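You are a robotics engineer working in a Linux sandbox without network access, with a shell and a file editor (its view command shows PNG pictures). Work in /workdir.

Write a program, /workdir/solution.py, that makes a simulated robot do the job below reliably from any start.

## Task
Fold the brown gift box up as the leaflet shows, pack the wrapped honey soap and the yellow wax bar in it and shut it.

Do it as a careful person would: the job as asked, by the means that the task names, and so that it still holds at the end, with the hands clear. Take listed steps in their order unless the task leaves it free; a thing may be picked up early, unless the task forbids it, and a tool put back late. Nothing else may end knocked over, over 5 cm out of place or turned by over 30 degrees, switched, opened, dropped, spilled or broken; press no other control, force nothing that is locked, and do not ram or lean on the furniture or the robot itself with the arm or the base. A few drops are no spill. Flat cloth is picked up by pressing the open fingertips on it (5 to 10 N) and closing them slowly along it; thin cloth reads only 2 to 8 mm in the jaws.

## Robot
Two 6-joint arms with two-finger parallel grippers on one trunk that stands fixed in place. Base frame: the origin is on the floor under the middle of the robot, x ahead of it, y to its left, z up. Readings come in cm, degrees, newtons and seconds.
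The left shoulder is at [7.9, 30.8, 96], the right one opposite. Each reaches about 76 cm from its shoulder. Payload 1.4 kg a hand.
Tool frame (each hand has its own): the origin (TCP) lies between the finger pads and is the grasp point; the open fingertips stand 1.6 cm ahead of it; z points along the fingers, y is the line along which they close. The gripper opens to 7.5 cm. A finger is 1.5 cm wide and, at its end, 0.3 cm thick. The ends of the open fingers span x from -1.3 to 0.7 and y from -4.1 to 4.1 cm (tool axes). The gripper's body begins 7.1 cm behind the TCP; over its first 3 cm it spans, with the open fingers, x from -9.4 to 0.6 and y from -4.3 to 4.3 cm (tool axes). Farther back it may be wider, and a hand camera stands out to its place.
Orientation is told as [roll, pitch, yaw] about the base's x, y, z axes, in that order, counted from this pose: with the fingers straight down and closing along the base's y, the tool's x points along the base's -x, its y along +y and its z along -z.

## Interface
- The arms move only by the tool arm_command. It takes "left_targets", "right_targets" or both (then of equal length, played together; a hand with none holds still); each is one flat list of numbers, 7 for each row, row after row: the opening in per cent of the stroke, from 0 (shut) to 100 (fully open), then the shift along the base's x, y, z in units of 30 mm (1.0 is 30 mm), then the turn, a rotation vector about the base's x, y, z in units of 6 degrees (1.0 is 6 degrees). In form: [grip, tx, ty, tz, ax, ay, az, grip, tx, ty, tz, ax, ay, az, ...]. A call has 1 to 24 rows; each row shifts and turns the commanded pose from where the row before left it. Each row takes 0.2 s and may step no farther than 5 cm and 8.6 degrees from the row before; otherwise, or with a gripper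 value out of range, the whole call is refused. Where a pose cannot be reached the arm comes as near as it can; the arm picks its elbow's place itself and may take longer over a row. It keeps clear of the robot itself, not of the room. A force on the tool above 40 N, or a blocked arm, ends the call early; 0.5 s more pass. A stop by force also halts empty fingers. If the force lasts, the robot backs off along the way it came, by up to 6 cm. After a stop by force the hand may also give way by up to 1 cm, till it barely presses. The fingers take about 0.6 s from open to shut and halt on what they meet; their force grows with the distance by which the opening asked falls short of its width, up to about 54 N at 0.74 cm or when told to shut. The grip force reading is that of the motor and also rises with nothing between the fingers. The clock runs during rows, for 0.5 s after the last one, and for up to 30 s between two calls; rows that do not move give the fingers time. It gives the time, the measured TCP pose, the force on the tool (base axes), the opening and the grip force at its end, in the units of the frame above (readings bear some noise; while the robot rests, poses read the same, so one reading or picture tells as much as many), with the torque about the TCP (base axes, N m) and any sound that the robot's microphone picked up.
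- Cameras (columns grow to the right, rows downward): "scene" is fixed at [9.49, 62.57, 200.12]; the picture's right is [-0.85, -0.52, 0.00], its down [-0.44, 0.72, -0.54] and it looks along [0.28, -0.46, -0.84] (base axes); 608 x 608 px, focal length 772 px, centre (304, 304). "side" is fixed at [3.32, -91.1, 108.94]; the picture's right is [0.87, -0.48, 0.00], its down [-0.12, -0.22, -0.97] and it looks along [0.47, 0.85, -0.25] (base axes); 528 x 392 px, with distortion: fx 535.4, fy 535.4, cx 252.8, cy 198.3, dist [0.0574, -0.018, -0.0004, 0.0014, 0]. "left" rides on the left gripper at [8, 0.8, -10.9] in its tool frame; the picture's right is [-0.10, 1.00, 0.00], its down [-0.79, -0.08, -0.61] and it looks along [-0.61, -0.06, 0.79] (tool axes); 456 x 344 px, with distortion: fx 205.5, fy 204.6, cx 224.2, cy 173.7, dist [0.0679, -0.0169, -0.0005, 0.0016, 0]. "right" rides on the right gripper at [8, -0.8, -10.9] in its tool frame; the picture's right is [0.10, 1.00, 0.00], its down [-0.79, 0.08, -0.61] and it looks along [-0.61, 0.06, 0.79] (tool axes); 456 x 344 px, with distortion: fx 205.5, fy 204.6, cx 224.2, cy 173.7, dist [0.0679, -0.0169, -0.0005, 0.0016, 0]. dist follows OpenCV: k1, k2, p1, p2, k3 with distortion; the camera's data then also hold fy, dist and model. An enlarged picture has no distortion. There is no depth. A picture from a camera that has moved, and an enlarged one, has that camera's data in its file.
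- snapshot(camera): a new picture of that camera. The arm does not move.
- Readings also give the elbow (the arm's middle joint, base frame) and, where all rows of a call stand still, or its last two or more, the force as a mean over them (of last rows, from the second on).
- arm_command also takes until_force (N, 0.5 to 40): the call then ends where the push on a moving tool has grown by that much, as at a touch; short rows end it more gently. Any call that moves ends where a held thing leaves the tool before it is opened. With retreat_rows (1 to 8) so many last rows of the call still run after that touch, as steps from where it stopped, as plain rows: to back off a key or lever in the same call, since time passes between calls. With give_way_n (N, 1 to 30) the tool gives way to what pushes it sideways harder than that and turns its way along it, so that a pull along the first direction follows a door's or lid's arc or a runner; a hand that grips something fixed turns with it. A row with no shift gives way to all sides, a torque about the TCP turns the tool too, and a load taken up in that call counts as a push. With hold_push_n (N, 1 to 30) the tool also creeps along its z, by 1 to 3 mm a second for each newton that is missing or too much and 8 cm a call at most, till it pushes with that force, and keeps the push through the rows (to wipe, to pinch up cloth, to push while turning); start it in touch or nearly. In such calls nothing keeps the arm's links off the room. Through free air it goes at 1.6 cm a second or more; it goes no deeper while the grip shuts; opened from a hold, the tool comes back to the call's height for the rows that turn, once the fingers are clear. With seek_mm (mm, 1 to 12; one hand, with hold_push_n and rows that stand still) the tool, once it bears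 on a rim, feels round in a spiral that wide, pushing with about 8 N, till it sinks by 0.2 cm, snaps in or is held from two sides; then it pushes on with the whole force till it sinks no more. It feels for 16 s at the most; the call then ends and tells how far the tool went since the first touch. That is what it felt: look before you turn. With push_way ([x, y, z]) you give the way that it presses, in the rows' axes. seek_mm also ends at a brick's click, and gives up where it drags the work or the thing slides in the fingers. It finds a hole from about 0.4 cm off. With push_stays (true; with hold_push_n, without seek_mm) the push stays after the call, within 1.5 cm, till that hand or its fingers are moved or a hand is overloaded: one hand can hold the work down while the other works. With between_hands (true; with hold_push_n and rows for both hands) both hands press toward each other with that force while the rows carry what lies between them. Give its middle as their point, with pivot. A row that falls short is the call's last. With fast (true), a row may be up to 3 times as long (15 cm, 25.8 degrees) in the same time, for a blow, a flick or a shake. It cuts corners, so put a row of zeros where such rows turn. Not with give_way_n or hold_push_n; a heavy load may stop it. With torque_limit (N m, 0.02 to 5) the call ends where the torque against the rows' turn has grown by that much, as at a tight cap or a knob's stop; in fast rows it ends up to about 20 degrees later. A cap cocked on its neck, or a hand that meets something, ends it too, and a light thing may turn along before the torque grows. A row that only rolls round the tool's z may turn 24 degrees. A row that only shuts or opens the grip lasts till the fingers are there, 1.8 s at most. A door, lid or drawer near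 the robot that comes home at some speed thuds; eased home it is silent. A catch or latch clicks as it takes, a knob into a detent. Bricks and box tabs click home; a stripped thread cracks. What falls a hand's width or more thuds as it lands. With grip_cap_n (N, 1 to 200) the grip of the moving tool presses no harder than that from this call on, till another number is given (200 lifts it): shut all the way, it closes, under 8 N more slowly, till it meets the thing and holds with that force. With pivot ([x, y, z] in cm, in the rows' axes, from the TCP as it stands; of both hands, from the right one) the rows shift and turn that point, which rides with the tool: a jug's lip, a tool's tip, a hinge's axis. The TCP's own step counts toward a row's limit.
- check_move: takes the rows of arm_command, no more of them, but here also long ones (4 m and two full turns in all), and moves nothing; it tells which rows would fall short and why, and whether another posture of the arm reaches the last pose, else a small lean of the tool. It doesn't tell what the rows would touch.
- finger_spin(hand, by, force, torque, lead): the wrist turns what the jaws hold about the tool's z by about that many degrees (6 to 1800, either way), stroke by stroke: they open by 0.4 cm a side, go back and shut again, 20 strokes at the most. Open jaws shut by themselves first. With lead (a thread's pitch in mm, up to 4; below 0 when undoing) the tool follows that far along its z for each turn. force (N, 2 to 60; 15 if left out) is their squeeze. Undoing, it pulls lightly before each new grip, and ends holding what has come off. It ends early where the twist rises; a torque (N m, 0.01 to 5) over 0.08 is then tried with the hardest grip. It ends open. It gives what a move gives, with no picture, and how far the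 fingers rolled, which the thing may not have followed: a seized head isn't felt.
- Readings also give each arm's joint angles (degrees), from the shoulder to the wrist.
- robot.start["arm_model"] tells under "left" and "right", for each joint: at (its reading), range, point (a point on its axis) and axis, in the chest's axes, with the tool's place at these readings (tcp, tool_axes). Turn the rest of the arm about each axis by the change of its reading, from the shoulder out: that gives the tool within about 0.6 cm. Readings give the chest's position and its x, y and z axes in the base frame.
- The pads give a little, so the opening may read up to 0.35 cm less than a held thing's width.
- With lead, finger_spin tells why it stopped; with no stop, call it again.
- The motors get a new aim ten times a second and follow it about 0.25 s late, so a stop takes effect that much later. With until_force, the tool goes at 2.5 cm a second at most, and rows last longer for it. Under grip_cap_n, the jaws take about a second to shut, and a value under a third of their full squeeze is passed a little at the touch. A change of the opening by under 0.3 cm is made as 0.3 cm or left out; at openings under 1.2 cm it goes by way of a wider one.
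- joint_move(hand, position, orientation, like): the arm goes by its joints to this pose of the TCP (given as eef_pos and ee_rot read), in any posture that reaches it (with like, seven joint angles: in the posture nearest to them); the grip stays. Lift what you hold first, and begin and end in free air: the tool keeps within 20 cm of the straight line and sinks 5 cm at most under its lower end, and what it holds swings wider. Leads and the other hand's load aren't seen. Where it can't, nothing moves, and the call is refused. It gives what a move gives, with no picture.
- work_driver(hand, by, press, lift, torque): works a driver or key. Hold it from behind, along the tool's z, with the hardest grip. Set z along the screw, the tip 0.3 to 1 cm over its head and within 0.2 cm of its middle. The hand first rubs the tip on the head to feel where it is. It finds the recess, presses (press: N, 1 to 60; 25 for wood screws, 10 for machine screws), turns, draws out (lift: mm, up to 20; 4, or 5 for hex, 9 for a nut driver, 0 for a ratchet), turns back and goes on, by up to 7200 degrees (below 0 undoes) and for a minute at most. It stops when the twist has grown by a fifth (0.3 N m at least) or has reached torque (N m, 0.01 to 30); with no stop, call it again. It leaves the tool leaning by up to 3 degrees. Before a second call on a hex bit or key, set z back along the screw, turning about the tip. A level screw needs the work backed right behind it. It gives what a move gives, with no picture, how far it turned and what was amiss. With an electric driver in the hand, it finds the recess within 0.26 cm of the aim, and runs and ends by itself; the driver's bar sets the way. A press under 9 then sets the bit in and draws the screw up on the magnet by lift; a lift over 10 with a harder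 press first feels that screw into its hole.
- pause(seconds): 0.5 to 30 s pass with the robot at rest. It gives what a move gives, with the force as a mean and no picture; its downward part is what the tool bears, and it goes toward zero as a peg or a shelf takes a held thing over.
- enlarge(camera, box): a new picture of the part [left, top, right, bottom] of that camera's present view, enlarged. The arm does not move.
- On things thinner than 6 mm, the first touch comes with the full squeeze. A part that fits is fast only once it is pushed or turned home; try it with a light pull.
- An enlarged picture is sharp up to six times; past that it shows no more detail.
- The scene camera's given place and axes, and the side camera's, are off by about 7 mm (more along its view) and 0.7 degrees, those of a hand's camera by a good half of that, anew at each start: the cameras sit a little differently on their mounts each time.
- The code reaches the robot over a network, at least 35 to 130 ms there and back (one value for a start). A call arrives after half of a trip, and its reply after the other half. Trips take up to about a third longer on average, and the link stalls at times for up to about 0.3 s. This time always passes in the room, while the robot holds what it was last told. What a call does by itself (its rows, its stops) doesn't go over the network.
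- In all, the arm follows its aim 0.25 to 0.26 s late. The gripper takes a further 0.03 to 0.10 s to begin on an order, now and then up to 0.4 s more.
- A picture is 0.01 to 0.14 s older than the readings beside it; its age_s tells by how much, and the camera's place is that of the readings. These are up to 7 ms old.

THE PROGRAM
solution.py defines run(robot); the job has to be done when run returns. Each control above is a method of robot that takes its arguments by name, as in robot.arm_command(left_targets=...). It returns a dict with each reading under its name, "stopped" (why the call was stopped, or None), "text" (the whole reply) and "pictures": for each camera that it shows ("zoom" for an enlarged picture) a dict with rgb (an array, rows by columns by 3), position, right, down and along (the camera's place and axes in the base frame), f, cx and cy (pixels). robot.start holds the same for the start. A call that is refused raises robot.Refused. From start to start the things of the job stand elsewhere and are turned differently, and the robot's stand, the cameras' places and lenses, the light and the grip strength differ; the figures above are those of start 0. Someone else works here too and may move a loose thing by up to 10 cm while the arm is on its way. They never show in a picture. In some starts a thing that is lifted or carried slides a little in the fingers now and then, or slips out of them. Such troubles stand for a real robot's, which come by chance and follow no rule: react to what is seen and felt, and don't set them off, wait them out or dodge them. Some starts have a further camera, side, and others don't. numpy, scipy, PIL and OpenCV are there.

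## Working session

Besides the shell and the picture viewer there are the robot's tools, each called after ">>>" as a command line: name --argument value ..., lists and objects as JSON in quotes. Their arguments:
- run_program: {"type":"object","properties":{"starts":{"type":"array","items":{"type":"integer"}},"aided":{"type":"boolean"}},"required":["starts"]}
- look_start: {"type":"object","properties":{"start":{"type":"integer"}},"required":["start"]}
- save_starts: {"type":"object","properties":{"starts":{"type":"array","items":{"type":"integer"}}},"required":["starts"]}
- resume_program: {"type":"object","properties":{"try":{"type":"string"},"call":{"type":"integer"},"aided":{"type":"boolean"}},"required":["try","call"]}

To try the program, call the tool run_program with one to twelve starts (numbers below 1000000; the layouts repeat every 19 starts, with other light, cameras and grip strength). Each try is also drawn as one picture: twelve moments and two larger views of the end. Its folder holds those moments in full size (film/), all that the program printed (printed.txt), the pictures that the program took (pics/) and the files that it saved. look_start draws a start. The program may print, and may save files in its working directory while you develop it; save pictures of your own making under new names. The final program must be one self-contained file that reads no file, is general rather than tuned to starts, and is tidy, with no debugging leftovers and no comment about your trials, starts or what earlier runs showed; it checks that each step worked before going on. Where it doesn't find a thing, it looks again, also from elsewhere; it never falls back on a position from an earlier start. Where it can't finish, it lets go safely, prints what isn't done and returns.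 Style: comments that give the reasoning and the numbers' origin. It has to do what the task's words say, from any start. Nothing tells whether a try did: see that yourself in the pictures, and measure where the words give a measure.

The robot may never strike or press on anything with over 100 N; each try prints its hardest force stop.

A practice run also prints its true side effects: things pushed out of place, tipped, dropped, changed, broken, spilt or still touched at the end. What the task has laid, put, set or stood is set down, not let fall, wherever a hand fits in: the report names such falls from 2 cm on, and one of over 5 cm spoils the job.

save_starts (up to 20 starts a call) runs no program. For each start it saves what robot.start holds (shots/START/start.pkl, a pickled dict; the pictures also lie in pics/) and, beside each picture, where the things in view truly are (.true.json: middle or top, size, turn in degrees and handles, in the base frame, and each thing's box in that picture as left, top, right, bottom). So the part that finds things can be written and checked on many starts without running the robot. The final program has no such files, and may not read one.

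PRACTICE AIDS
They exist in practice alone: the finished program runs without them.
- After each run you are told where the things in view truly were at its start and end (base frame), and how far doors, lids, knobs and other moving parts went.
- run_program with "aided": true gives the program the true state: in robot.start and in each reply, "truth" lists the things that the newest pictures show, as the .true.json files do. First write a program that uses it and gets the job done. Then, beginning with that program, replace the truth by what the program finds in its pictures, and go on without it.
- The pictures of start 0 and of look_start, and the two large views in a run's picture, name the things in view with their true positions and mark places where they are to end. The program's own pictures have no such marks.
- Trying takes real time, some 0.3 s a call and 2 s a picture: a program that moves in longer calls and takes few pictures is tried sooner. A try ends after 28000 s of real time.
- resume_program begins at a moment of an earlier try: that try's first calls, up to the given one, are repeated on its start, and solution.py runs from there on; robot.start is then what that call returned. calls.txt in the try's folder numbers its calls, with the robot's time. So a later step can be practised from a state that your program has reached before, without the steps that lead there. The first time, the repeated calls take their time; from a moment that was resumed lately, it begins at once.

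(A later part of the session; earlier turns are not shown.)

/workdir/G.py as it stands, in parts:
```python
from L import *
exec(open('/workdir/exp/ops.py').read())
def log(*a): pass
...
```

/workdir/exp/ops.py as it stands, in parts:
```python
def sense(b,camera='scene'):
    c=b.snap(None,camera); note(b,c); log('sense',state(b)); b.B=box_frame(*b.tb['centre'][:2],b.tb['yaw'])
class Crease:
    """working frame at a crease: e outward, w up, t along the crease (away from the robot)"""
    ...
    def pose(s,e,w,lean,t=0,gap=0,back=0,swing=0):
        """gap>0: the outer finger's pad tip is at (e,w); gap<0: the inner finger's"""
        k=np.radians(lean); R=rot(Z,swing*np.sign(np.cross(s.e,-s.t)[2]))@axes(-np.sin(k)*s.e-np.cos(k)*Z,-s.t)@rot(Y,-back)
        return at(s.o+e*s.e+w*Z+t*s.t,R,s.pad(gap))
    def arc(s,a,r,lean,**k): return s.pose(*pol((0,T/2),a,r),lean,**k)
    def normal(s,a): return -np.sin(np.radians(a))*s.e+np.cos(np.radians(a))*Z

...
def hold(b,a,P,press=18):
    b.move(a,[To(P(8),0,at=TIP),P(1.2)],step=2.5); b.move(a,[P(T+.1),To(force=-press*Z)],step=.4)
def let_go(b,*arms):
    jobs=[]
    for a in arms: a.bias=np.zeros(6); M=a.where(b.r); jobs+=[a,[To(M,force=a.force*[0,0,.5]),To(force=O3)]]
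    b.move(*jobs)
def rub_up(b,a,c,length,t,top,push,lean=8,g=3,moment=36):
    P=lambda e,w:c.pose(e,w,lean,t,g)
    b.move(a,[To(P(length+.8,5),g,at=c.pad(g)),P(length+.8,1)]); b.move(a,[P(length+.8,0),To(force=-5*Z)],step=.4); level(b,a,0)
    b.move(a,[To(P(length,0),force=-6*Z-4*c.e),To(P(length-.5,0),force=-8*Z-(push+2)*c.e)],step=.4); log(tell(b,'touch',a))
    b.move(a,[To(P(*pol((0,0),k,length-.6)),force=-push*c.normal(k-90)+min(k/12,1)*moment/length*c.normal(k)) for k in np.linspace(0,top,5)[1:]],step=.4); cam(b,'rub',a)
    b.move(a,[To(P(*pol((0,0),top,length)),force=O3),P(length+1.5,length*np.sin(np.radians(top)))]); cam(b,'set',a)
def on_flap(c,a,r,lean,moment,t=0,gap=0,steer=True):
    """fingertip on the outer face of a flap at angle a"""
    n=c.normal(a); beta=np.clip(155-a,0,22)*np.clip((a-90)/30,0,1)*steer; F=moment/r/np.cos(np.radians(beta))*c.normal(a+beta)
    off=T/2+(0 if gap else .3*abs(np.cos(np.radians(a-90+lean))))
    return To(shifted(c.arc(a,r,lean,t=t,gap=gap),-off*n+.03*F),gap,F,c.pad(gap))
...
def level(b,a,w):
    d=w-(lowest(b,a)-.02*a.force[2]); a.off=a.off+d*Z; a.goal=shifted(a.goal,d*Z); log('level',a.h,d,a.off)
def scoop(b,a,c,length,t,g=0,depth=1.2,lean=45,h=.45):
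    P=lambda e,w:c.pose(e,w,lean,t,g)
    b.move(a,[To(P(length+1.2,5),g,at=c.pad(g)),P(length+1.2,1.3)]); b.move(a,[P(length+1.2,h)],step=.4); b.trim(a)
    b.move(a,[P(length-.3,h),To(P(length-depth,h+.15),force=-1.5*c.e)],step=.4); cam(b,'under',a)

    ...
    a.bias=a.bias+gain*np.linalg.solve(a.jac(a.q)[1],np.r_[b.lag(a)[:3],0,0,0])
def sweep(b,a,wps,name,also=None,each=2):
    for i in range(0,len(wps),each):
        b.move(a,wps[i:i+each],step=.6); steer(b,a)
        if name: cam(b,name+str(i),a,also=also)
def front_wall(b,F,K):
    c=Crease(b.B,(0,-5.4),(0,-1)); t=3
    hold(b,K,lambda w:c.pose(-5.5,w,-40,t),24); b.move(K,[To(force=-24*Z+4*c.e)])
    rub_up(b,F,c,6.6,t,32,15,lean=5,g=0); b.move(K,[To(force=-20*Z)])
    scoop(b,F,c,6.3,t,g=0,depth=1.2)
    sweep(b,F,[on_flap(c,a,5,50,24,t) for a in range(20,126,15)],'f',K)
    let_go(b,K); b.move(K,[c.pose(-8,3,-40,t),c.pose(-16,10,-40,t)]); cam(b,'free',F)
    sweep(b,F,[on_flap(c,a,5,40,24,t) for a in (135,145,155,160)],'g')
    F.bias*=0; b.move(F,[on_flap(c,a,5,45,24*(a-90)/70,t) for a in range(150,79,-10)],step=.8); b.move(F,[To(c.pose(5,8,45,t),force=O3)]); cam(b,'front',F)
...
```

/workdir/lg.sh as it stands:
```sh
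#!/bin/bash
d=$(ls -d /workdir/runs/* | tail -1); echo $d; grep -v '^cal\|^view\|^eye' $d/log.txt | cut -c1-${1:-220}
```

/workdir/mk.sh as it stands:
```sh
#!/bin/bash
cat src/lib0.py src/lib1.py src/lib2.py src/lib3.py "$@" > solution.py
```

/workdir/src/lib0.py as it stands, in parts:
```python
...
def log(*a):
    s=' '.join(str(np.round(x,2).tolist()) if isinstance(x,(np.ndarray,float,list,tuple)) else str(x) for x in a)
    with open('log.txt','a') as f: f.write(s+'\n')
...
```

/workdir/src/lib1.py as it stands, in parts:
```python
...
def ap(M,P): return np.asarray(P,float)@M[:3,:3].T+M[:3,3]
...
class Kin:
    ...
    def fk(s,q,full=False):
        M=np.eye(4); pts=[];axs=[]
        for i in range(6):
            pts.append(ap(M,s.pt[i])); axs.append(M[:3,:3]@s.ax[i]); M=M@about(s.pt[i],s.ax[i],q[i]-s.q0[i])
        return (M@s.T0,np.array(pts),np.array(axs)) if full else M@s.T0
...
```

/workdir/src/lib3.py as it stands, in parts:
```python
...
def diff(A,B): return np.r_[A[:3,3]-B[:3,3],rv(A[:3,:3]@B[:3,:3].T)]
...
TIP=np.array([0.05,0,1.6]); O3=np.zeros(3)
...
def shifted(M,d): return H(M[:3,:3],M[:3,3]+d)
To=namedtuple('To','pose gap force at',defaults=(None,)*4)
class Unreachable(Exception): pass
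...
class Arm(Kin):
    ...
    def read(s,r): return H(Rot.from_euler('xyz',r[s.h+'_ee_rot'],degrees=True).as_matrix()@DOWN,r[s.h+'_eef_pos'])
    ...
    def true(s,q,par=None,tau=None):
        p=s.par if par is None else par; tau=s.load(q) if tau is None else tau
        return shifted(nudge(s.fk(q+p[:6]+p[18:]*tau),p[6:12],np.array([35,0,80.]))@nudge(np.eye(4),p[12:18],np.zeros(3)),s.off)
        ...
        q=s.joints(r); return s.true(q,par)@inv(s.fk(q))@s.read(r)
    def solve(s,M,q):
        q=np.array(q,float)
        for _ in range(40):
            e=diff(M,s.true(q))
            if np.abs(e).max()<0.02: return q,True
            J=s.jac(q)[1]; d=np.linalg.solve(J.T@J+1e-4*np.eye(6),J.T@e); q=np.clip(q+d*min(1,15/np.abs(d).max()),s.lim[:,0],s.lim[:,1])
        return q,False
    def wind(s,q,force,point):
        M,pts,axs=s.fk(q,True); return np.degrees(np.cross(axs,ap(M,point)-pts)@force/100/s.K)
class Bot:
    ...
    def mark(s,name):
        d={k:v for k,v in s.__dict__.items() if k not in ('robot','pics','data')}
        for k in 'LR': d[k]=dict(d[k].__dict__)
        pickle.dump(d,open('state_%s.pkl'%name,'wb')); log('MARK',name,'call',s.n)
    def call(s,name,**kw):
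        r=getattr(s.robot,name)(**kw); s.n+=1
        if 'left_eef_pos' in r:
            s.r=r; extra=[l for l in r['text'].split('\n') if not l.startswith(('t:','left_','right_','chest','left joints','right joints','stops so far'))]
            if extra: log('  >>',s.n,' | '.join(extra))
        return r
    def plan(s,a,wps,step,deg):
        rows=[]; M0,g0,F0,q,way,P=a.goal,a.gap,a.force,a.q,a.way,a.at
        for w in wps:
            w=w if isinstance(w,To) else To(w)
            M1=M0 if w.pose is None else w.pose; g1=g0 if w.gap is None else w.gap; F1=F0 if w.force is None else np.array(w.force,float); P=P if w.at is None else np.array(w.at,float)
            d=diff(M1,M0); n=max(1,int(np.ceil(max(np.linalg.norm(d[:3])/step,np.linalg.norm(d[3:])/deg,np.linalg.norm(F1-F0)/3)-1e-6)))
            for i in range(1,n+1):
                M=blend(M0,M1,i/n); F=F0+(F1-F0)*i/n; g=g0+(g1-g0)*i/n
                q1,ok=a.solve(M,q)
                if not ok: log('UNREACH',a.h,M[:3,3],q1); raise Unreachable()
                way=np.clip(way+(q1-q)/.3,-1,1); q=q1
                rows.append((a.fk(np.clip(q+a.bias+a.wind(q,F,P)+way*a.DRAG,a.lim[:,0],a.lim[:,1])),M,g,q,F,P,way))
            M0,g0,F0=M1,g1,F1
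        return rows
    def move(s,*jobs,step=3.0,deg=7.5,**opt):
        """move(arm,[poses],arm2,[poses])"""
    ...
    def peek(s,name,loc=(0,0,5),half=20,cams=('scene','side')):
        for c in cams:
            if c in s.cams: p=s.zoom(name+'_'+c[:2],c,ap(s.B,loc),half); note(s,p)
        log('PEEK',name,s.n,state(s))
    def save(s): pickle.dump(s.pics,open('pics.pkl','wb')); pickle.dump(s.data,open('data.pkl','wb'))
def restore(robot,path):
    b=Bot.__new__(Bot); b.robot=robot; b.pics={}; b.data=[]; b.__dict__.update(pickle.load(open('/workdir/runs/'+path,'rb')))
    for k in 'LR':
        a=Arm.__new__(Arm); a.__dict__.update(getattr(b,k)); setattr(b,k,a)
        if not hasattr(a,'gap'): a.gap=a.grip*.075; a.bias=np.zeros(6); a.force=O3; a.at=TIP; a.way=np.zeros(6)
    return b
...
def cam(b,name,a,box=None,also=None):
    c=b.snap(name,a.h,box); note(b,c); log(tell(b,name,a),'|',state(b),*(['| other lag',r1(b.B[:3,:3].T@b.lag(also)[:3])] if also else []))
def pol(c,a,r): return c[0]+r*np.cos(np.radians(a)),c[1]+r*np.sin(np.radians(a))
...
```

```bash
cd /workdir && python3 - <<'E'
s=open('exp/ops.py').read()
s=s.replace("def on_flap(c,a,r,lean,moment,t=0,gap=0,steer=True)","def on_flap(c,a,r,lean,moment,t=0,gap=0,steer=False)")
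old=s[s.index("    b.move(a,[To(P(*pol((0,0),k,length-.6))"):s.index("    b.move(a,[To(P(*pol((0,0),top,length)),force=O3)")]
new='''    sweep(b,a,[To(P(*pol((0,0),k,length-.6)),force=-push*c.normal(k-90)+min(k/12,1)*moment/length*c.normal(k)) for k in np.linspace(0,top,7)[1:]],'rub',step=.4); a.bias*=0
'''
s=s.replace(old,new)
s=s.replace("def sweep(b,a,wps,name,also=None,each=2):","def sweep(b,a,wps,name,also=None,each=2,step=.6):").replace("b.move(a,wps[i:i+each],step=.6)","b.move(a,wps[i:i+each],step=step)")
open('exp/ops.py','w').write(s)
E
cat > exp/e25.py <<'E'
def run(robot):
    b=restore(robot,'034_start15/state_A.pkl'); K,F=b.L,b.R
    try:
        c=Crease(b.B,(0,-5.4),(0,-1)); t=3
        hold(b,K,lambda w:c.pose(-6.8,w,-40,t),24); b.move(K,[To(force=-24*Z+4*c.e)])
        rub_up(b,F,c,6.6,t,48,15,lean=5,g=0); b.move(K,[To(force=-20*Z)])
        scoop(b,F,c,6.0,t,depth=1.2,h=.7)
        sweep(b,F,[on_flap(c,a,5,50,24,t) for a in range(20,116,15)]+[on_flap(c,115,5,50,24,t)],'f',K)
        def back(top,name):
            b.move(F,[on_flap(c,a,5,50,24*max(0,a-top*.55)/(top*.45),t) for a in np.linspace(top,top*.4,6)],step=.8); cam(b,name,F)
        def forth(top,name,lean=50):
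            sweep(b,F,[on_flap(c,a,5,lean,24*max(0,a-top*.55)/(top*.45),t) for a in np.linspace(top*.55,top,4)],None); cam(b,name,F)
        back(115,'s1'); forth(115,'again'); back(115,'s2')
        forth(115,'d30'); b.call('pause',seconds=30); cam(b,'d30e',F); back(115,'s3')
        forth(115,'d120')
        for i in range(4): b.call('pause',seconds=30)
        cam(b,'d120e',F); back(115,'s4')
        for i in range(2): b.call('pause',seconds=30); cam(b,'rest',F)
        forth(145,'145',40); back(145,'s5'); forth(160,'160',40); back(160,'s6'); forth(168,'168',40); back(168,'s7')
        F.bias*=0; b.move(F,[c.pose(2,9,20,t),c.pose(-3,8,5,t),c.pose(-3,5,5,t)])
        for a in (70,50):
            b.move(F,[To(shifted(c.arc(k,5.3,0,t=t),.6*c.normal(k)),force=-(100-k)/12*c.normal(k)) for k in range(100,a-1,-10)],step=.6); cam(b,'rev',F)
            b.move(F,[To(c.pose(-3,5,5,t),force=O3)],step=.8); cam(b,'revset',F)
    finally: b.save()
E
./mk.sh exp/ops.py exp/e25.py
```

```text
(no output)
```

>>> resume_program --try "034_start15" --call 59 --aided true

```text
start 15: the program ran to its end; ended at 398 s after 81 calls; force stops 0; side effects: gate box is still touched; picture: runs/041_start15/film.png
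truly, at the start (base frame, cm): brown gift box middle [33.4, -0.6, 74.1], turned -14.0 degrees; wrapped honey soap middle [45.7, 46.3, 75.0], turned 114.0 degrees; brown gift box inside top [33.5, -0.2, 74.3], turned -14.0 degrees; yellow wax bar middle [31.9, -22.1, 74.8], turned -24.0 degrees; brown gift box front wall middle [31.4, -8.9, 74.1], turned to 0.0 degrees (shut 90.0, open 0.0); brown gift box right front ear middle [42.5, -11.4, 74.1], turned to -0.0 degrees (shut 90.0, open 0.0); brown gift box left front ear middle [20.3, -6.1, 74.1], turned to -0.0 degrees (shut 90.0, open 0.0); brown gift box tuck flap middle [39.2, 23.7, 74.1], turned to -0.0 degrees (shut 90.0, open 0.0); brown gift box left lid wing middle [27.1, 18.3, 74.1], turned to 0.0 degrees (shut 90.0, open 0.0); brown gift box lid middle [37.3, 15.9, 74.1], turned to -0.0 degrees (shut 90.0, open 0.0); brown gift box right outer wall middle [45.5, -3.5, 74.1], turned to -0.0 degrees (shut 90.0, open 0.0); brown gift box left outer wall middle [21.2, 2.3, 74.1], turned to -0.0 degrees (shut 90.0, open 0.0); brown gift box back wall middle [35.4, 7.7, 74.1], turned to -0.0 degrees (shut 90.0, open 0.0); brown gift box left back ear middle [24.3, 10.2, 74.1], turned to 0.0 degrees (shut 90.0, open 0.0); brown gift box right wall top middle [48.9, -4.3, 74.1], turned to 0.0 degrees (shut 90.0, open 0.0); brown gift box right lid wing middle [47.6, 13.4, 74.1], turned to 0.0 degrees (shut 90.0, open 0.0)
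truly, at the end (base frame, cm): brown gift box middle [33.4, -0.1, 74.1], turned 5.0 degrees; wrapped honey soap middle [45.7, 46.3, 75.0], turned 114.0 degrees; brown gift box inside top [33.3, 0.3, 74.3], turned 5.0 degrees; yellow wax bar middle [31.9, -22.1, 74.8], turned -24.0 degrees; brown gift box front wall middle [33.9, -6.7, 77.0], turned to 66.4 degrees (shut 90.0, open 0.0); brown gift box back wall middle [32.6, 8.4, 74.2], turned to 0.1 degrees (shut 90.0, open 0.0); brown gift box right front ear middle [45.2, -6.1, 76.7], turned to -11.1 degrees (shut 90.0, open 0.0); brown gift box right outer wall middle [45.8, 1.0, 74.2], turned to 0.0 degrees (shut 90.0, open 0.0); brown gift box right back ear middle [44.0, 9.2, 74.2], turned to 0.1 degrees (shut 90.0, open 0.0); brown gift box right wall top middle [49.3, 1.3, 74.2], turned to -0.0 degrees (shut 90.0, open 0.0); brown gift box lid middle [31.9, 16.8, 74.2], turned to -0.0 degrees (shut 90.0, open 0.0); brown gift box left front ear middle [22.7, -8.1, 76.7], turned to -11.2 degrees (shut 90.0, open 0.0); brown gift box left back ear middle [21.3, 7.3, 74.2], turned to 0.1 degrees (shut 90.0, open 0.0); brown gift box left outer wall middle [20.9, -1.2, 74.2], turned to 0.0 degrees (shut 90.0, open 0.0); brown gift box right lid wing middle [42.4, 17.7, 74.2], turned to 0.0 degrees (shut 90.0, open 0.0); brown gift box right inner wall middle [52.7, 1.5, 74.2], turned to -0.0 degrees (shut 90.0, open 0.0)
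truly, parts that move: brown gift box front wall turns from 90 (shut) to 0 (open) degrees: 0 at the start, 0 to 146.9 on the way, 66.4 at the end; brown gift box right front ear turns from 90 (shut) to 0 (open) degrees: -0 at the start, -27.9 to 0.1 on the way, -11.1 at the end; brown gift box left front ear turns from 90 (shut) to 0 (open) degrees: -0 at the start, -27.9 to 0.1 on the way, -11.2 at the end; brown gift box tuck flap turns from 90 (shut) to 0 (open) degrees: -0 at the start, -0 to -0 on the way, 0 at the end; brown gift box left lid wing turns from 90 (shut) to 0 (open) degrees: 0 at the start, 0 to 0.1 on the way, 0.1 at the end; brown gift box lid turns from 90 (shut) to 0 (open) degrees: -0 at the start, -0 to -0 on the way, -0 at the end; brown gift box right outer wall turns from 90 (shut) to 0 (open) degrees: -0 at the start, -0 to 0.1 on the way, 0 at the end; brown gift box left outer wall turns from 90 (shut) to 0 (open) degrees: -0 at the start, -0 to -0 on the way, 0 at the end
```

```bash
cd /workdir && ./lg.sh 130
```

```text
/workdir/runs/041_start15
level right 0.29 [0.0, 0.0, 0.29]
touch r65 tip 2.9 -11.0 0.0 lag 0.1 -0.5 -0.0 (2) F -3 -19 8 w 0.00
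rub0 r67 tip 3.0 -10.8 1.8 lag 0.0 -0.4 -0.1 (1) F -3 -16 -1 w 0.00 | front=15 | box 0.0 0.0 0.0
rub2 r69 tip 3.0 -10.5 2.4 lag 0.0 0.1 0.8 (1) F -0 -17 0 w 0.00 | front=21 | box 0.0 0.1 0.0
rub4 r71 tip 3.6 -2.9 5.3 lag -0.6 -6.5 -0.8 (13) F 0 0 -3 w 0.00 | front=8 | box 0.0 0.1 0.0
set r73 tip 2.7 -13.4 4.8 lag 0.3 -0.1 0.1 (1) F 4 2 -1 w 0.00 |  | box 0.0 0.1 0.0
under r80 tip 3.1 -11.2 0.5 lag -0.1 1.0 0.3 (2) F 1 -6 0 w 0.00 |  | box 0.0 0.1 0.0
f0 r82 tip 3.1 -10.1 3.4 lag -0.1 0.4 -0.6 (1) F -3 -7 0 w 0.00 | front=35 | box 0.1 0.1 0.0 | other lag 0.6 -0.4 0.4
f2 r84 tip 3.2 -7.5 4.6 lag -0.2 -0.3 -0.1 (1) F 0 -3 -3 w 0.00 | front=63 | box 0.1 0.1 0.0 | other lag 0.6 -0.4 0.4
f4 r86 tip 3.0 -5.0 5.0 lag 0.0 -0.1 0.1 (1) F 6 -4 -3 w 0.00 | front=92 | box 0.1 0.1 0.0 | other lag 0.6 -0.4 0.4
f6 r88 tip 2.8 -3.3 4.5 lag 0.2 -0.0 0.2 (0) F -2 -4 2 w 0.00 | front=113 | box 0.1 0.1 0.0 | other lag 0.6 -0.4 0.4
s1 r90 tip 2.9 -9.3 3.2 lag 0.1 0.1 0.2 (0) F -1 1 0 w 0.00 | front=57 | box 0.1 0.1 0.0
again r93 tip 2.9 -3.3 4.8 lag 0.1 -0.0 -0.1 (1) F 3 -2 -1 w 0.00 | front=112 | box 0.1 0.1 0.0
s2 r95 tip 3.2 -9.3 3.4 lag -0.2 0.1 0.0 (0) F -2 0 1 w 0.00 | front=60 | box 0.1 0.1 0.0
d30 r98 tip 2.8 -3.1 4.7 lag 0.2 -0.2 -0.0 (0) F 3 -3 0 w 0.00 | front=114 | box 0.1 0.1 0.0
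d30e r100 tip 2.8 -3.1 4.7 lag 0.2 -0.3 0.0 (0) F 0 -3 2 w 0.00 |  | box 0.0 0.1 0.0
s3 r102 tip 3.0 -9.2 3.6 lag 0.0 0.1 -0.1 (0) F -5 1 2 w 0.00 | front=68 | box 0.0 0.1 0.0
d120 r105 tip 3.0 -3.2 4.6 lag -0.0 -0.2 0.1 (1) F -1 -3 -0 w 0.00 | front=115 | box 0.0 0.1 0.0
d120e r110 tip 3.0 -3.1 4.5 lag -0.0 -0.2 0.2 (1) F -0 -2 1 w 0.00 | front=115 | box 0.0 0.1 0.0
s4 r112 tip 3.1 -9.3 3.5 lag -0.1 0.1 -0.0 (0) F -2 1 1 w 0.00 | front=68 | box 0.0 0.1 0.0
rest r114 tip 3.2 -9.4 3.5 lag -0.2 0.2 -0.0 (1) F -1 -0 1 w 0.00 |  | box 0.0 0.1 0.0
rest r116 tip 3.2 -9.4 3.4 lag -0.2 0.2 -0.0 (1) F -1 -1 0 w 0.00 |  | box 0.0 0.1 0.0
145 r119 tip 3.0 -1.7 3.3 lag 0.0 0.4 -0.3 (1) F -1 -6 6 w 0.00 | fearL=-4 fearR=-4 front=137 | box 0.0 0.1 0.0
s5 r121 tip 3.2 -8.0 4.0 lag -0.2 -0.4 0.2 (0) F -1 1 1 w 0.00 | fearL=-1 fearR=-1 front=75 | box 0.0 0.1 0.0
160 r124 tip 3.2 -1.3 2.9 lag -0.2 0.6 -1.0 (2) F -4 -8 12 w 0.00 | fearL=-17 fearR=-17 front=143 | box 0.0 0.1 0.0
s6 r126 tip 3.1 -7.3 3.9 lag -0.1 -0.6 0.6 (0) F -3 0 1 w 0.00 | fearL=-9 fearR=-9 front=81 | box 0.0 0.1 0.0
168 r129 tip 3.0 -1.5 2.4 lag -0.0 0.9 -1.1 (2) F -3 -10 14 w 0.00 | fearL=-28 fearR=-28 front=147 | box 0.0 0.1 0.0
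s7 r131 tip 3.0 -6.6 3.7 lag 0.0 -1.1 0.9 (0) F -1 1 2 w 0.00 | fearL=-16 fearR=-16 front=85 | box 0.0 0.1 0.0
rev r134 tip 2.7 -6.8 5.1 lag 0.3 0.2 0.2 (2) F 0 3 -0 w 0.00 | front=69 | box 0.0 0.1 0.0
revset r136 tip 2.9 -2.4 5.0 lag 0.1 0.0 -0.0 (1) F -2 -1 1 w 0.00 | front=70 | box 0.0 0.1 0.0
rev r138 tip 2.5 -9.3 4.0 lag 0.5 0.9 0.5 (3) F 3 4 2 w 0.00 | fearL=-4 fearR=-4 front=41 | box 0.1 0.1 0.0
revset r140 tip 2.8 -2.7 5.0 lag 0.2 0.3 0.0 (1) F -6 -4 -0 w 0.00 | fearL=-11 fearR=-11 front=66 | box 0.1 0.1 0.0
```

```bash
cd /workdir
python3 - <<'E'
s=open('exp/ops.py').read()
s=s[:s.index("def front_wall(")]
s=s.replace("b.move(a,[P(T+.1),To(force=-press*Z)],step=.4)","b.move(a,[P(T+.1),To(force=-6*Z)],step=.4); level(b,a,T); b.move(a,[To(force=-press*Z)])")
s+='''def unload(b,a,c,top,lean,moment,t=0,r=5):
    a.bias*=0; b.move(a,[on_flap(c,k,r,lean,moment*max(0,k-top*.58)/(top*.42),t) for k in np.linspace(top,top*.45,6)],step=.8)
def back_wall(b,K,F):
    k=Crease(b.B,(0,5.4),(0,1))
    hold(b,F,lambda w:k.pose(-8.8,w,-52),18)
    rub_up(b,K,k,22.84,0,16,6,lean=8,g=0)
    scoop(b,K,k,22.54,0,depth=2,h=.6)
    b.move(K,[To(k.arc(a,r,l),force=1.3*k.normal(a)) for a,r,l in ((8,20.5,55),(20,19.8,62),(35,19.5,62),(50,19.5,62),(65,19.5,62),(80,19,62))],step=1.2); cam(b,'b80',K,also=F)
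    b.move(K,[on_flap(k,a,r,62,24) for a,r in ((80,15),(78,10),(78,7),(78,5))],step=1); cam(b,'slid',K,also=F)
    sweep(b,K,[on_flap(k,a,5,l,m) for a,l,m in ((85,60,24),(95,60,24),(107,55,24),(118,50,24),(128,45,24),(135,40,24),(139,40,26),(141,40,30))],'b',F); b.peek('b140')
    b.call('pause',seconds=25); unload(b,K,k,140,52,24); b.move(K,[To(k.pose(9,9,50),force=O3)]); cam(b,'back',K)
    let_go(b,F); b.move(F,[k.pose(-10,3,-52),k.pose(-20,8,-45)])
def front_wall(b,F,K):
    c=Crease(b.B,(0,-5.4),(0,-1)); k=Crease(b.B,(0,5.4),(0,1)); a=b.ang['back']
    b.move(K,[k.pose(11,18,30),k.pose(8,26,10),k.pose(-2,26,0),k.pose(-2,20,0)]); cam(b,'over',K)
    b.move(K,[k.arc(a-15,20.5,0)],step=.5); b.peek('tipped')
    b.move(F,[To(c.pose(8.5,3,50),0,O3,TIP),c.pose(8,.9,50)],step=1.5); b.move(F,[c.pose(5,.9,50)],step=.6); cam(b,'under',F)
    b.move(K,[k.pose(-2,20,0)],step=.6); b.move(K,[k.pose(-4.4,18,0)])
    hold(b,K,lambda w:k.pose(-4.3,w,0),22); cam(b,'held',K)
    sweep(b,F,[on_flap(c,a,5,l,m) for a,l,m in [(a,50,34 if a<40 else 24) for a in range(20,126,15)]+[(132,45,24),(136,42,24),(139,42,26),(141,42,30)]],'f',K); b.peek('f140')
    b.call('pause',seconds=25); unload(b,F,c,140,48,24); b.move(F,[To(c.pose(7,8,45),force=O3)]); cam(b,'front',F)
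    let_go(b,K); b.move(K,[k.pose(-4.5,25,0)])
'''
open('exp/ops.py','w').write(s)
E
cat > exp/e26.py <<'E'
def run(robot):
    b=restore(robot,'034_start15/state_A.pkl'); K,F=b.L,b.R
    try:
        back_wall(b,K,F); sense(b); b.mark('back')
        front_wall(b,F,K); b.peek('end'); sense(b); b.mark('front')
    finally: b.save()
E
./mk.sh exp/ops.py exp/e26.py
```

```text
(no output)
```

>>> resume_program --try "034_start15" --call 59 --aided true

```text
start 15: the program crashed; ended at 161 s after 42 calls; force stops 0; side effects: none; picture: runs/042_start15/film.png
truly, at the start (base frame, cm): brown gift box middle [33.4, -0.6, 74.1], turned -14.0 degrees; wrapped honey soap middle [45.7, 46.3, 75.0], turned 114.0 degrees; brown gift box inside top [33.5, -0.2, 74.3], turned -14.0 degrees; yellow wax bar middle [31.9, -22.1, 74.8], turned -24.0 degrees; brown gift box front wall middle [31.4, -8.9, 74.1], turned to 0.0 degrees (shut 90.0, open 0.0); brown gift box right front ear middle [42.5, -11.4, 74.1], turned to -0.0 degrees (shut 90.0, open 0.0); brown gift box left front ear middle [20.3, -6.1, 74.1], turned to -0.0 degrees (shut 90.0, open 0.0); brown gift box tuck flap middle [39.2, 23.7, 74.1], turned to -0.0 degrees (shut 90.0, open 0.0); brown gift box left lid wing middle [27.1, 18.3, 74.1], turned to 0.0 degrees (shut 90.0, open 0.0); brown gift box lid middle [37.3, 15.9, 74.1], turned to -0.0 degrees (shut 90.0, open 0.0); brown gift box right outer wall middle [45.5, -3.5, 74.1], turned to -0.0 degrees (shut 90.0, open 0.0); brown gift box left outer wall middle [21.2, 2.3, 74.1], turned to -0.0 degrees (shut 90.0, open 0.0); brown gift box back wall middle [35.4, 7.7, 74.1], turned to -0.0 degrees (shut 90.0, open 0.0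); brown gift box left back ear middle [24.3, 10.2, 74.1], turned to 0.0 degrees (shut 90.0, open 0.0); brown gift box right wall top middle [48.9, -4.3, 74.1], turned to 0.0 degrees (shut 90.0, open 0.0); brown gift box right lid wing middle [47.6, 13.4, 74.1], turned to 0.0 degrees (shut 90.0, open 0.0)
truly, at the end (base frame, cm): brown gift box middle [33.4, -0.3, 74.2], turned 5.0 degrees; wrapped honey soap middle [45.7, 46.3, 75.0], turned 114.0 degrees; brown gift box inside top [33.3, 0.1, 74.3], turned 5.0 degrees; yellow wax bar middle [31.9, -22.1, 74.8], turned -24.0 degrees; brown gift box lid middle [32.0, 16.6, 74.2], turned to 0.1 degrees (shut 90.0, open 0.0); brown gift box front wall middle [34.0, -8.8, 74.2], turned to 0.4 degrees (shut 90.0, open 0.0); brown gift box back wall middle [32.7, 8.3, 74.2], turned to -0.0 degrees (shut 90.0, open 0.0); brown gift box tuck flap middle [31.4, 24.6, 74.2], turned to 0.5 degrees (shut 90.0, open 0.0); brown gift box left lid wing middle [21.5, 15.8, 74.2], turned to 0.1 degrees (shut 90.0, open 0.0); brown gift box right lid wing middle [42.5, 17.5, 74.2], turned to 0.1 degrees (shut 90.0, open 0.0); brown gift box right front ear middle [45.4, -7.8, 74.2], turned to 0.2 degrees (shut 90.0, open 0.0); brown gift box left front ear middle [22.7, -9.6, 74.2], turned to 0.2 degrees (shut 90.0, open 0.0); brown gift box left back ear middle [21.3, 7.2, 74.2], turned to 0.3 degrees (shut 90.0, open 0.0); brown gift box right back ear middle [44.0, 9.0, 74.2], turned to 0.2 degrees (shut 90.0, open 0.0); brown gift box right outer wall middle [45.8, 0.7, 74.2], turned to 0.1 degrees (shut 90.0, open 0.0); brown gift box left outer wall middle [20.9, -1.3, 74.2], turned to 0.1 degrees (shut 90.0, open 0.0)
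truly, parts that move: brown gift box front wall turns from 90 (shut) to 0 (open) degrees: 0 at the start, 0 to 0.4 on the way, 0.4 at the end; brown gift box right front ear turns from 90 (shut) to 0 (open) degrees: -0 at the start, -0 to 0.2 on the way, 0.2 at the end; brown gift box left front ear turns from 90 (shut) to 0 (open) degrees: -0 at the start, -0 to 0.2 on the way, 0.2 at the end; brown gift box tuck flap turns from 90 (shut) to 0 (open) degrees: -0 at the start, -0 to 3.8 on the way, 0.5 at the end; brown gift box left lid wing turns from 90 (shut) to 0 (open) degrees: 0 at the start, 0 to 0.1 on the way, 0.1 at the end; brown gift box lid turns from 90 (shut) to 0 (open) degrees: -0 at the start, -0 to 9.7 on the way, 0.1 at the end; brown gift box right outer wall turns from 90 (shut) to 0 (open) degrees: -0 at the start, -0 to 0.2 on the way, 0.1 at the end; brown gift box left outer wall turns from 90 (shut) to 0 (open) degrees: -0 at the start, -0 to 0.1 on the way, 0.1 at the end
Traceback (most recent call last):
  File "solution.py", line 433, in run
    front_wall(b,F,K); b.peek('end'); sense(b); b.mark('front')
    ~~~~~~~~~~^^^^^^^
  File "solution.py", line 421, in front_wall
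    b.move(K,[k.pose(11,18,30),k.pose(8,26,10),k.pose(-2,26,0),k.pose(-2,20,0)]); cam(b,'over',K)
    ~~~~~~^^^^^^^^^^^^^^^^^^^^^^^^^^^^^^^^^^^^^^^^^^^^^^^^^^^^^^^^^^^^^^^^^^^^^^
  File "solution.py", line 234, in move
    P={a:s.plan(a,w,step,deg) for a,w in zip(jobs[::2],jobs[1::2])}; n=max(map(len,P.values()))
         ~~~~~~^^^^^^^^^^^^^^
  File "solution.py", line 226, in plan
    if not ok: log('UNREACH',a.h,M[:3,3],q1); raise Unreachable()
                                              ^^^^^^^^^^^^^^^^^^^
<run_path>.Unreachable
```

```bash
cd /workdir && ./lg.sh 150
```

```text
/workdir/runs/042_start15
level right 0.37 [0.0, 0.0, 0.37]
level left -0.06 [0.0, 0.0, -0.06]
touch l65 tip 0.2 27.7 -0.0 lag -0.2 0.0 0.0 (1) F -1 10 10 w 0.00
rub0 l67 tip 0.1 27.7 1.8 lag -0.1 -0.2 0.3 (1) F 0 5 -2 w 0.00 | back=2 lid=3 | box 0.1 -0.1 0.0
rub2 l69 tip 0.1 27.3 4.1 lag -0.1 -0.1 0.1 (1) F -0 7 -1 w 0.00 | back=5 lid=6 tuck=2 | box 0.1 -0.1 0.0
rub4 l71 tip 0.1 26.8 6.2 lag -0.1 -0.0 -0.1 (1) F 4 5 -0 w 0.00 | back=8 lid=10 tuck=4 | box 0.1 -0.1 0.0
set l73 tip 0.1 29.7 6.1 lag -0.1 0.1 0.2 (0) F -1 -0 -0 w 0.00 |  | box 0.1 -0.1 0.0
under l79 tip -0.0 25.4 1.1 lag 0.0 0.5 -0.4 (1) F -0 0 -0 w 0.00 |  | box 0.1 -0.1 0.0
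b80 l82 tip -0.3 8.5 19.3 lag 0.3 0.2 -0.4 (1) F 2 0 -3 w 0.00 |  | box 0.1 -0.1 0.0 | other lag 0.4 0.3 0.6
slid l84 tip -0.3 6.0 6.3 lag 0.3 0.6 -1.3 (3) F 2 -0 -1 w 0.00 |  | box 0.1 -0.1 0.0 | other lag 0.4 0.3 0.6
b0 l86 tip -0.1 4.2 6.3 lag 0.1 0.9 -1.2 (3) F 0 1 0 w 0.00 |  | box 0.1 -0.1 0.0 | other lag 0.4 0.3 0.6
b2 l88 tip -0.0 3.2 4.2 lag 0.0 -0.1 0.4 (2) F -3 -0 1 w 0.00 |  | box 0.1 -0.1 0.0 | other lag 0.4 0.3 0.6
b4 l90 tip -0.0 2.1 3.3 lag 0.0 -0.2 0.4 (1) F -1 2 -1 w 0.00 |  | box 0.1 -0.1 0.0 | other lag 0.5 0.3 0.6
b6 l92 tip -0.3 1.9 2.6 lag 0.3 -0.4 0.6 (1) F -1 2 2 w 0.00 |  | box 0.1 -0.1 0.0 | other lag 0.4 0.3 0.6
PEEK b140 94  | box 0.1 -0.1 0.0
back l98 tip 0.2 14.4 8.7 lag -0.2 -0.0 0.3 (1) F 0 -0 -3 w 0.00 |  | box 0.1 -0.1 0.0
sense  | box 0.1 -0.1 0.0
MARK back call 101
UNREACH left [32.93, 5.65, 101.59] [36.77, 26.99, 62.43, 88.0, 89.04, 44.34]
```

```bash
cd /workdir && python3 - <<'E'
s=open('src/lib3.py').read()
old=s[s.index("    def solve(s,M,q):"):s.index("    def wind(")]
new='''    def solve(s,M,q,point=TIP):
        """joints that put the point where M has it; the turn gives way at a joint's limit"""
        q=np.array(q,float); lo,hi=s.lim[:,0]+2,s.lim[:,1]-2; w=np.array([1,1,1,.02,.02,.02])
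        for _ in range(40):
            A=s.true(q); e=np.r_[ap(M,point)-ap(A,point),diff(M,A)[3:]]
            if np.abs(e).max()<0.02: break
            F,pts,axs=s.fk(q,True); J=np.vstack([np.cross(axs,ap(F,point)-pts).T*np.pi/180,axs.T])*w[:,None]
            for _ in range(3):
                d=np.linalg.solve(J.T@J+1e-6*np.eye(6),J.T@(e*w)); out=((q<=lo)&(d<0))|((q>=hi)&(d>0))
                if not out.any(): break
                J[:,out]=0
            if np.abs(d).max()<.01: break
            q=np.clip(q+d*min(1,10/np.abs(d).max()),lo,hi)
        return q,np.linalg.norm(e[:3]),np.linalg.norm(e[3:])
'''
s=s.replace(old,new)
s=s.replace("""                q1,ok=a.solve(M,q)
                if not ok: log('UNREACH',a.h,M[:3,3],q1); raise Unreachable()
""","""                q1,miss,turn=a.solve(M,q,P)
                if miss>.4 or turn>40: log('UNREACH',a.h,M[:3,3],q1,miss,turn); raise Unreachable()
                if turn>.1: M=a.true(q1); worst=max(worst,turn)
""")
s=s.replace("rows=[]; M0,g0","rows=[]; worst=0; M0,g0").replace("            M0,g0,F0=M1,g1,F1\n","            M0,g0,F0=M1,g1,F1\n        if worst>3: log('  leans',a.h,round(worst),'last',round(turn))\n")
open('src/lib3.py','w').write(s)
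s=open('exp/ops.py').read()
s=s.replace("rub_up(b,K,k,22.84,0,16,6,lean=8,g=0)\n    scoop(b,K,k,22.54,0,depth=2,h=.6)","rub_up(b,K,k,22.84,0,42,6,lean=8,g=0,moment=28)\n    scoop(b,K,k,22,0,depth=2,h=1.5)")
s=s.replace("((8,20.5,55),(20,19.8,62)","((20,19.8,62)")
s=s.replace("[k.pose(11,18,30),k.pose(8,26,10),k.pose(-2,26,0),k.pose(-2,20,0)]","[k.pose(11,18,30),k.pose(8,25,25),k.pose(-1.5,25,20),k.pose(-1.5,20.5,20)]").replace("k.arc(a-15,20.5,0)","k.arc(a-13,20.8,20)").replace("b.move(K,[k.pose(-2,20,0)],step=.6); b.move(K,[k.pose(-4.4,18,0)])","b.move(K,[k.pose(-1.5,20.5,20)],step=.6); b.move(K,[k.pose(-5,16,5)])").replace("b.move(K,[k.pose(-4.5,25,0)])","b.move(K,[k.pose(-4.5,15,0),k.pose(-5,25,15)])")
open('exp/ops.py','w').write(s)
E
./mk.sh exp/ops.py exp/e26.py
```

```text
(no output)
```

>>> resume_program --try "034_start15" --call 59 --aided true

```text
start 15: the program ran to its end; ended at 252 s after 83 calls; force stops 0; side effects: none; picture: runs/043_start15/film.png
truly, at the start (base frame, cm): brown gift box middle [33.4, -0.6, 74.1], turned -14.0 degrees; wrapped honey soap middle [45.7, 46.3, 75.0], turned 114.0 degrees; brown gift box inside top [33.5, -0.2, 74.3], turned -14.0 degrees; yellow wax bar middle [31.9, -22.1, 74.8], turned -24.0 degrees; brown gift box front wall middle [31.4, -8.9, 74.1], turned to 0.0 degrees (shut 90.0, open 0.0); brown gift box right front ear middle [42.5, -11.4, 74.1], turned to -0.0 degrees (shut 90.0, open 0.0); brown gift box left front ear middle [20.3, -6.1, 74.1], turned to -0.0 degrees (shut 90.0, open 0.0); brown gift box tuck flap middle [39.2, 23.7, 74.1], turned to -0.0 degrees (shut 90.0, open 0.0); brown gift box left lid wing middle [27.1, 18.3, 74.1], turned to 0.0 degrees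 (shut 90.0, open 0.0); brown gift box lid middle [37.3, 15.9, 74.1], turned to -0.0 degrees (shut 90.0, open 0.0); brown gift box right outer wall middle [45.5, -3.5, 74.1], turned to -0.0 degrees (shut 90.0, open 0.0); brown gift box left outer wall middle [21.2, 2.3, 74.1], turned to -0.0 degrees (shut 90.0, open 0.0); brown gift box back wall middle [35.4, 7.7, 74.1], turned to -0.0 degrees (shut 90.0, open 0.0); brown gift box left back ear middle [24.3, 10.2, 74.1], turned to 0.0 degrees (shut 90.0, open 0.0); brown gift box right wall top middle [48.9, -4.3, 74.1], turned to 0.0 degrees (shut 90.0, open 0.0); brown gift box right lid wing middle [47.6, 13.4, 74.1], turned to 0.0 degrees (shut 90.0, open 0.0)
truly, at the end (base frame, cm): brown gift box middle [33.3, -0.2, 74.1], turned 5.0 degrees; wrapped honey soap middle [45.7, 46.3, 75.0], turned 114.0 degrees; brown gift box inside top [33.3, 0.2, 74.3], turned 5.0 degrees; yellow wax bar middle [31.9, -22.1, 74.8], turned -24.0 degrees; brown gift box front wall middle [34.0, -8.7, 74.2], turned to 0.1 degrees (shut 90.0, open 0.0); brown gift box right front ear middle [45.3, -7.7, 74.2], turned to 0.1 degrees (shut 90.0, open 0.0); brown gift box left front ear middle [22.7, -9.5, 74.2], turned to 0.1 degrees (shut 90.0, open 0.0); brown gift box right outer wall middle [45.8, 0.8, 74.2], turned to 0.0 degrees (shut 90.0, open 0.0); brown gift box left outer wall middle [20.9, -1.2, 74.2], turned to 0.0 degrees (shut 90.0, open 0.0); brown gift box right wall top middle [49.3, 1.1, 74.2], turned to -0.0 degrees (shut 90.0, open 0.0); brown gift box left wall top middle [17.4, -1.5, 74.2], turned to -0.0 degrees (shut 90.0, open 0.0); brown gift box back wall middle [32.6, 8.3, 74.2], turned to 0.0 degrees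 (shut 90.0, open 0.0); brown gift box right inner wall middle [52.7, 1.3, 74.2], turned to -0.0 degrees (shut 90.0, open 0.0); brown gift box left inner wall middle [14.0, -1.8, 74.1], turned to -0.0 degrees (shut 90.0, open 0.0); brown gift box right back ear middle [44.0, 9.1, 74.2], turned to 0.1 degrees (shut 90.0, open 0.0); brown gift box left back ear middle [21.3, 7.3, 74.2], turned to 0.2 degrees (shut 90.0, open 0.0)
truly, parts that move: brown gift box front wall turns from 90 (shut) to 0 (open) degrees: 0 at the start, 0 to 0.1 on the way, 0.1 at the end; brown gift box right front ear turns from 90 (shut) to 0 (open) degrees: -0 at the start, -0 to 0.1 on the way, 0.1 at the end; brown gift box left front ear turns from 90 (shut) to 0 (open) degrees: -0 at the start, -0 to 0.1 on the way, 0.1 at the end; brown gift box tuck flap turns from 90 (shut) to 0 (open) degrees: -0 at the start, -0 to 3 on the way, 0.8 at the end; brown gift box left lid wing turns from 90 (shut) to 0 (open) degrees: 0 at the start, 0 to 0.1 on the way, 0.1 at the end; brown gift box lid turns from 90 (shut) to 0 (open) degrees: -0 at the start, -0.3 to 8.1 on the way, -0 at the end; brown gift box right outer wall turns from 90 (shut) to 0 (open) degrees: -0 at the start, -0 to 0.1 on the way, 0 at the end; brown gift box left outer wall turns from 90 (shut) to 0 (open) degrees: -0 at the start, -0 to -0 on the way, 0 at the end
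```

```bash
cd /workdir && ./lg.sh 150
```

```text
/workdir/runs/043_start15
level right 0.41 [0.0, 0.0, 0.41]
level left -0.06 [0.0, 0.0, -0.06]
touch l65 tip 0.0 27.8 -0.0 lag -0.0 -0.0 0.0 (1) F -1 9 9 w 0.00
rub0 l67 tip -0.0 27.2 5.1 lag 0.0 -0.2 0.3 (0) F 1 6 -4 w 0.00 | back=6 lid=8 tuck=3 | box 0.0 0.0 0.0
rub2 l69 tip 0.2 22.7 10.6 lag -0.2 2.3 -0.2 (6) F 0 1 -2 w 0.00 | tuck=1 | box 0.0 0.0 0.0
rub4 l71 tip 0.3 21.4 14.6 lag -0.3 0.5 0.3 (6) F -4 2 -1 w 0.00 |  | box 0.0 0.0 0.0
set l73 tip -0.2 29.7 15.3 lag 0.2 0.0 0.0 (1) F -0 -1 -1 w 0.00 |  | box 0.0 0.0 0.0
under l79 tip -0.1 25.0 2.1 lag 0.1 0.4 -0.4 (1) F -0 1 0 w 0.00 |  | box 0.0 0.0 0.0
b80 l82 tip -0.5 8.3 19.3 lag 0.5 0.4 -0.4 (1) F 0 0 -2 w 0.00 |  | box 0.0 0.0 0.0 | other lag 0.4 0.2 0.6
slid l84 tip -0.2 5.9 6.2 lag 0.2 0.7 -1.2 (3) F -3 -0 1 w 0.00 |  | box 0.0 0.0 0.0 | other lag 0.4 0.2 0.6
b0 l86 tip 0.1 4.1 6.4 lag -0.1 1.0 -1.2 (3) F 0 -0 1 w 0.00 |  | box 0.0 0.0 0.0 | other lag 0.4 0.2 0.6
b2 l88 tip -0.1 3.1 4.2 lag 0.1 0.0 0.4 (2) F -0 1 -1 w 0.00 |  | box 0.0 0.0 0.0 | other lag 0.4 0.2 0.6
b4 l90 tip 0.0 2.1 3.3 lag -0.0 -0.2 0.4 (1) F -0 1 -0 w 0.00 |  | box 0.0 0.0 0.0 | other lag 0.4 0.2 0.6
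b6 l92 tip -0.1 1.9 2.6 lag 0.1 -0.4 0.6 (1) F -0 1 0 w 0.00 |  | box 0.0 0.0 0.0 | other lag 0.4 0.2 0.6
PEEK b140 94  | box 0.0 0.0 0.0
back l98 tip 0.2 14.4 8.6 lag -0.2 -0.0 0.4 (0) F -0 -1 -2 w 0.00 |  | box 0.0 0.0 0.0
sense  | box 0.0 0.0 0.0
MARK back call 101
over l103 tip -0.0 4.0 20.4 lag 0.0 -0.1 0.1 (0) F 2 -1 2 w 0.00 |  | box 0.0 0.0 0.0
PEEK tipped 108  | box 0.0 0.0 0.0
under r111 tip -0.2 -10.3 0.7 lag 0.2 -0.1 0.2 (1) F 1 -1 -1 w 0.00 |  | box 0.0 0.0 0.0
level left 0.01 [0.0, 0.0, -0.05]
held l119 tip -0.2 1.4 -0.1 lag 0.2 -0.3 0.5 (1) F 1 -1 23 w 0.00 |  | box 0.0 0.0 0.0
f0 r121 tip -0.2 -7.9 5.3 lag 0.2 -1.8 -2.5 (7) F 5 -1 -4 w 0.00 |  | box 0.0 0.0 0.0 | other lag 0.1 -0.3 0.4
f2 r123 tip 0.1 -7.6 4.2 lag -0.1 -0.1 0.4 (5) F 1 -0 -1 w 0.00 |  | box 0.0 0.0 0.0 | other lag 0.1 -0.3 0.4
f4 r125 tip -0.0 -5.4 4.2 lag 0.0 0.3 0.9 (3) F 0 -1 -1 w 0.00 |  | box 0.0 0.0 0.0 | other lag 0.1 -0.3 0.4
f6 r127 tip 0.1 -3.3 2.9 lag -0.1 0.8 1.3 (1) F 1 -0 -0 w 0.00 |  | box 0.0 0.0 0.0 | other lag 0.1 -0.3 0.4
  >> 128 right hand out of reach, approached as far as the arm can: row 1 (row 1: the arm would meet the other arm; short by 0.7 cm and 1.0 degrees)
f8 r129 tip -0.2 -3.0 2.8 lag 0.2 1.2 0.8 (6) F -2 -1 -2 w 0.00 |  | box 0.0 0.0 0.0 | other lag 0.1 -0.3 0.4
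  >> 130 right hand out of reach, approached as far as the arm can: row 1 (row 1: the arm would meet the other arm; short by 1.0 cm and 0.0 degrees)
f10 r131 tip -0.2 -3.1 2.9 lag 0.2 1.6 0.4 (6) F 0 0 -1 w 0.00 |  | box 0.0 0.0 0.0 | other lag 0.1 -0.3 0.4
PEEK f140 133  | box 0.0 0.0 0.0
front r137 tip -0.2 -14.4 8.6 lag 0.2 2.0 -0.6 (8) F 1 1 -3 w 0.00 |  | box 0.0 0.0 0.0
PEEK end 141  | box 0.0 0.0 0.0
sense  | box 0.0 0.0 0.0
MARK front call 142
```

```bash
cd /workdir && python3 - <<'E'
s=open('exp/ops.py').read()
s=s.replace("P=lambda e,w:c.pose(e,w,lean,t,g)\n    b.move(a,[To(P(length+.8,5)","P=lambda e,w,k=0:c.pose(e,w,lean-k,t,g)\n    b.move(a,[To(P(length+.8,5)")
s=s.replace("To(P(*pol((0,0),k,length-.6)),force","To(P(*pol((0,0),k,length-.6),k),force").replace("'rub',step=.4)","'rub',step=.8)")
s=s.replace("To(P(*pol((0,0),top,length)),force=O3),P(length+1.5,length*np.sin(np.radians(top)))]","To(P(*pol((0,0),top,length),top),force=O3),P(length+1.5,length*np.sin(np.radians(top)))]")
s=s.replace("22.84,0,42,6,","22.84,0,42,7,")
s=s.replace("[(a,50,34 if a<40 else 24) for a in range(20,126,15)]+[(132,45,24),(136,42,24),(139,42,26),(141,42,30)]","[(a,55,34 if a<40 else 24) for a in range(20,126,15)]+[(132,58,24),(136,58,24),(139,58,26),(141,58,30)]").replace("unload(b,F,c,140,48,24)","unload(b,F,c,140,58,24)")
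open('exp/ops.py','w').write(s)
E
./mk.sh exp/ops.py exp/e26.py
```

```text
(no output)
```

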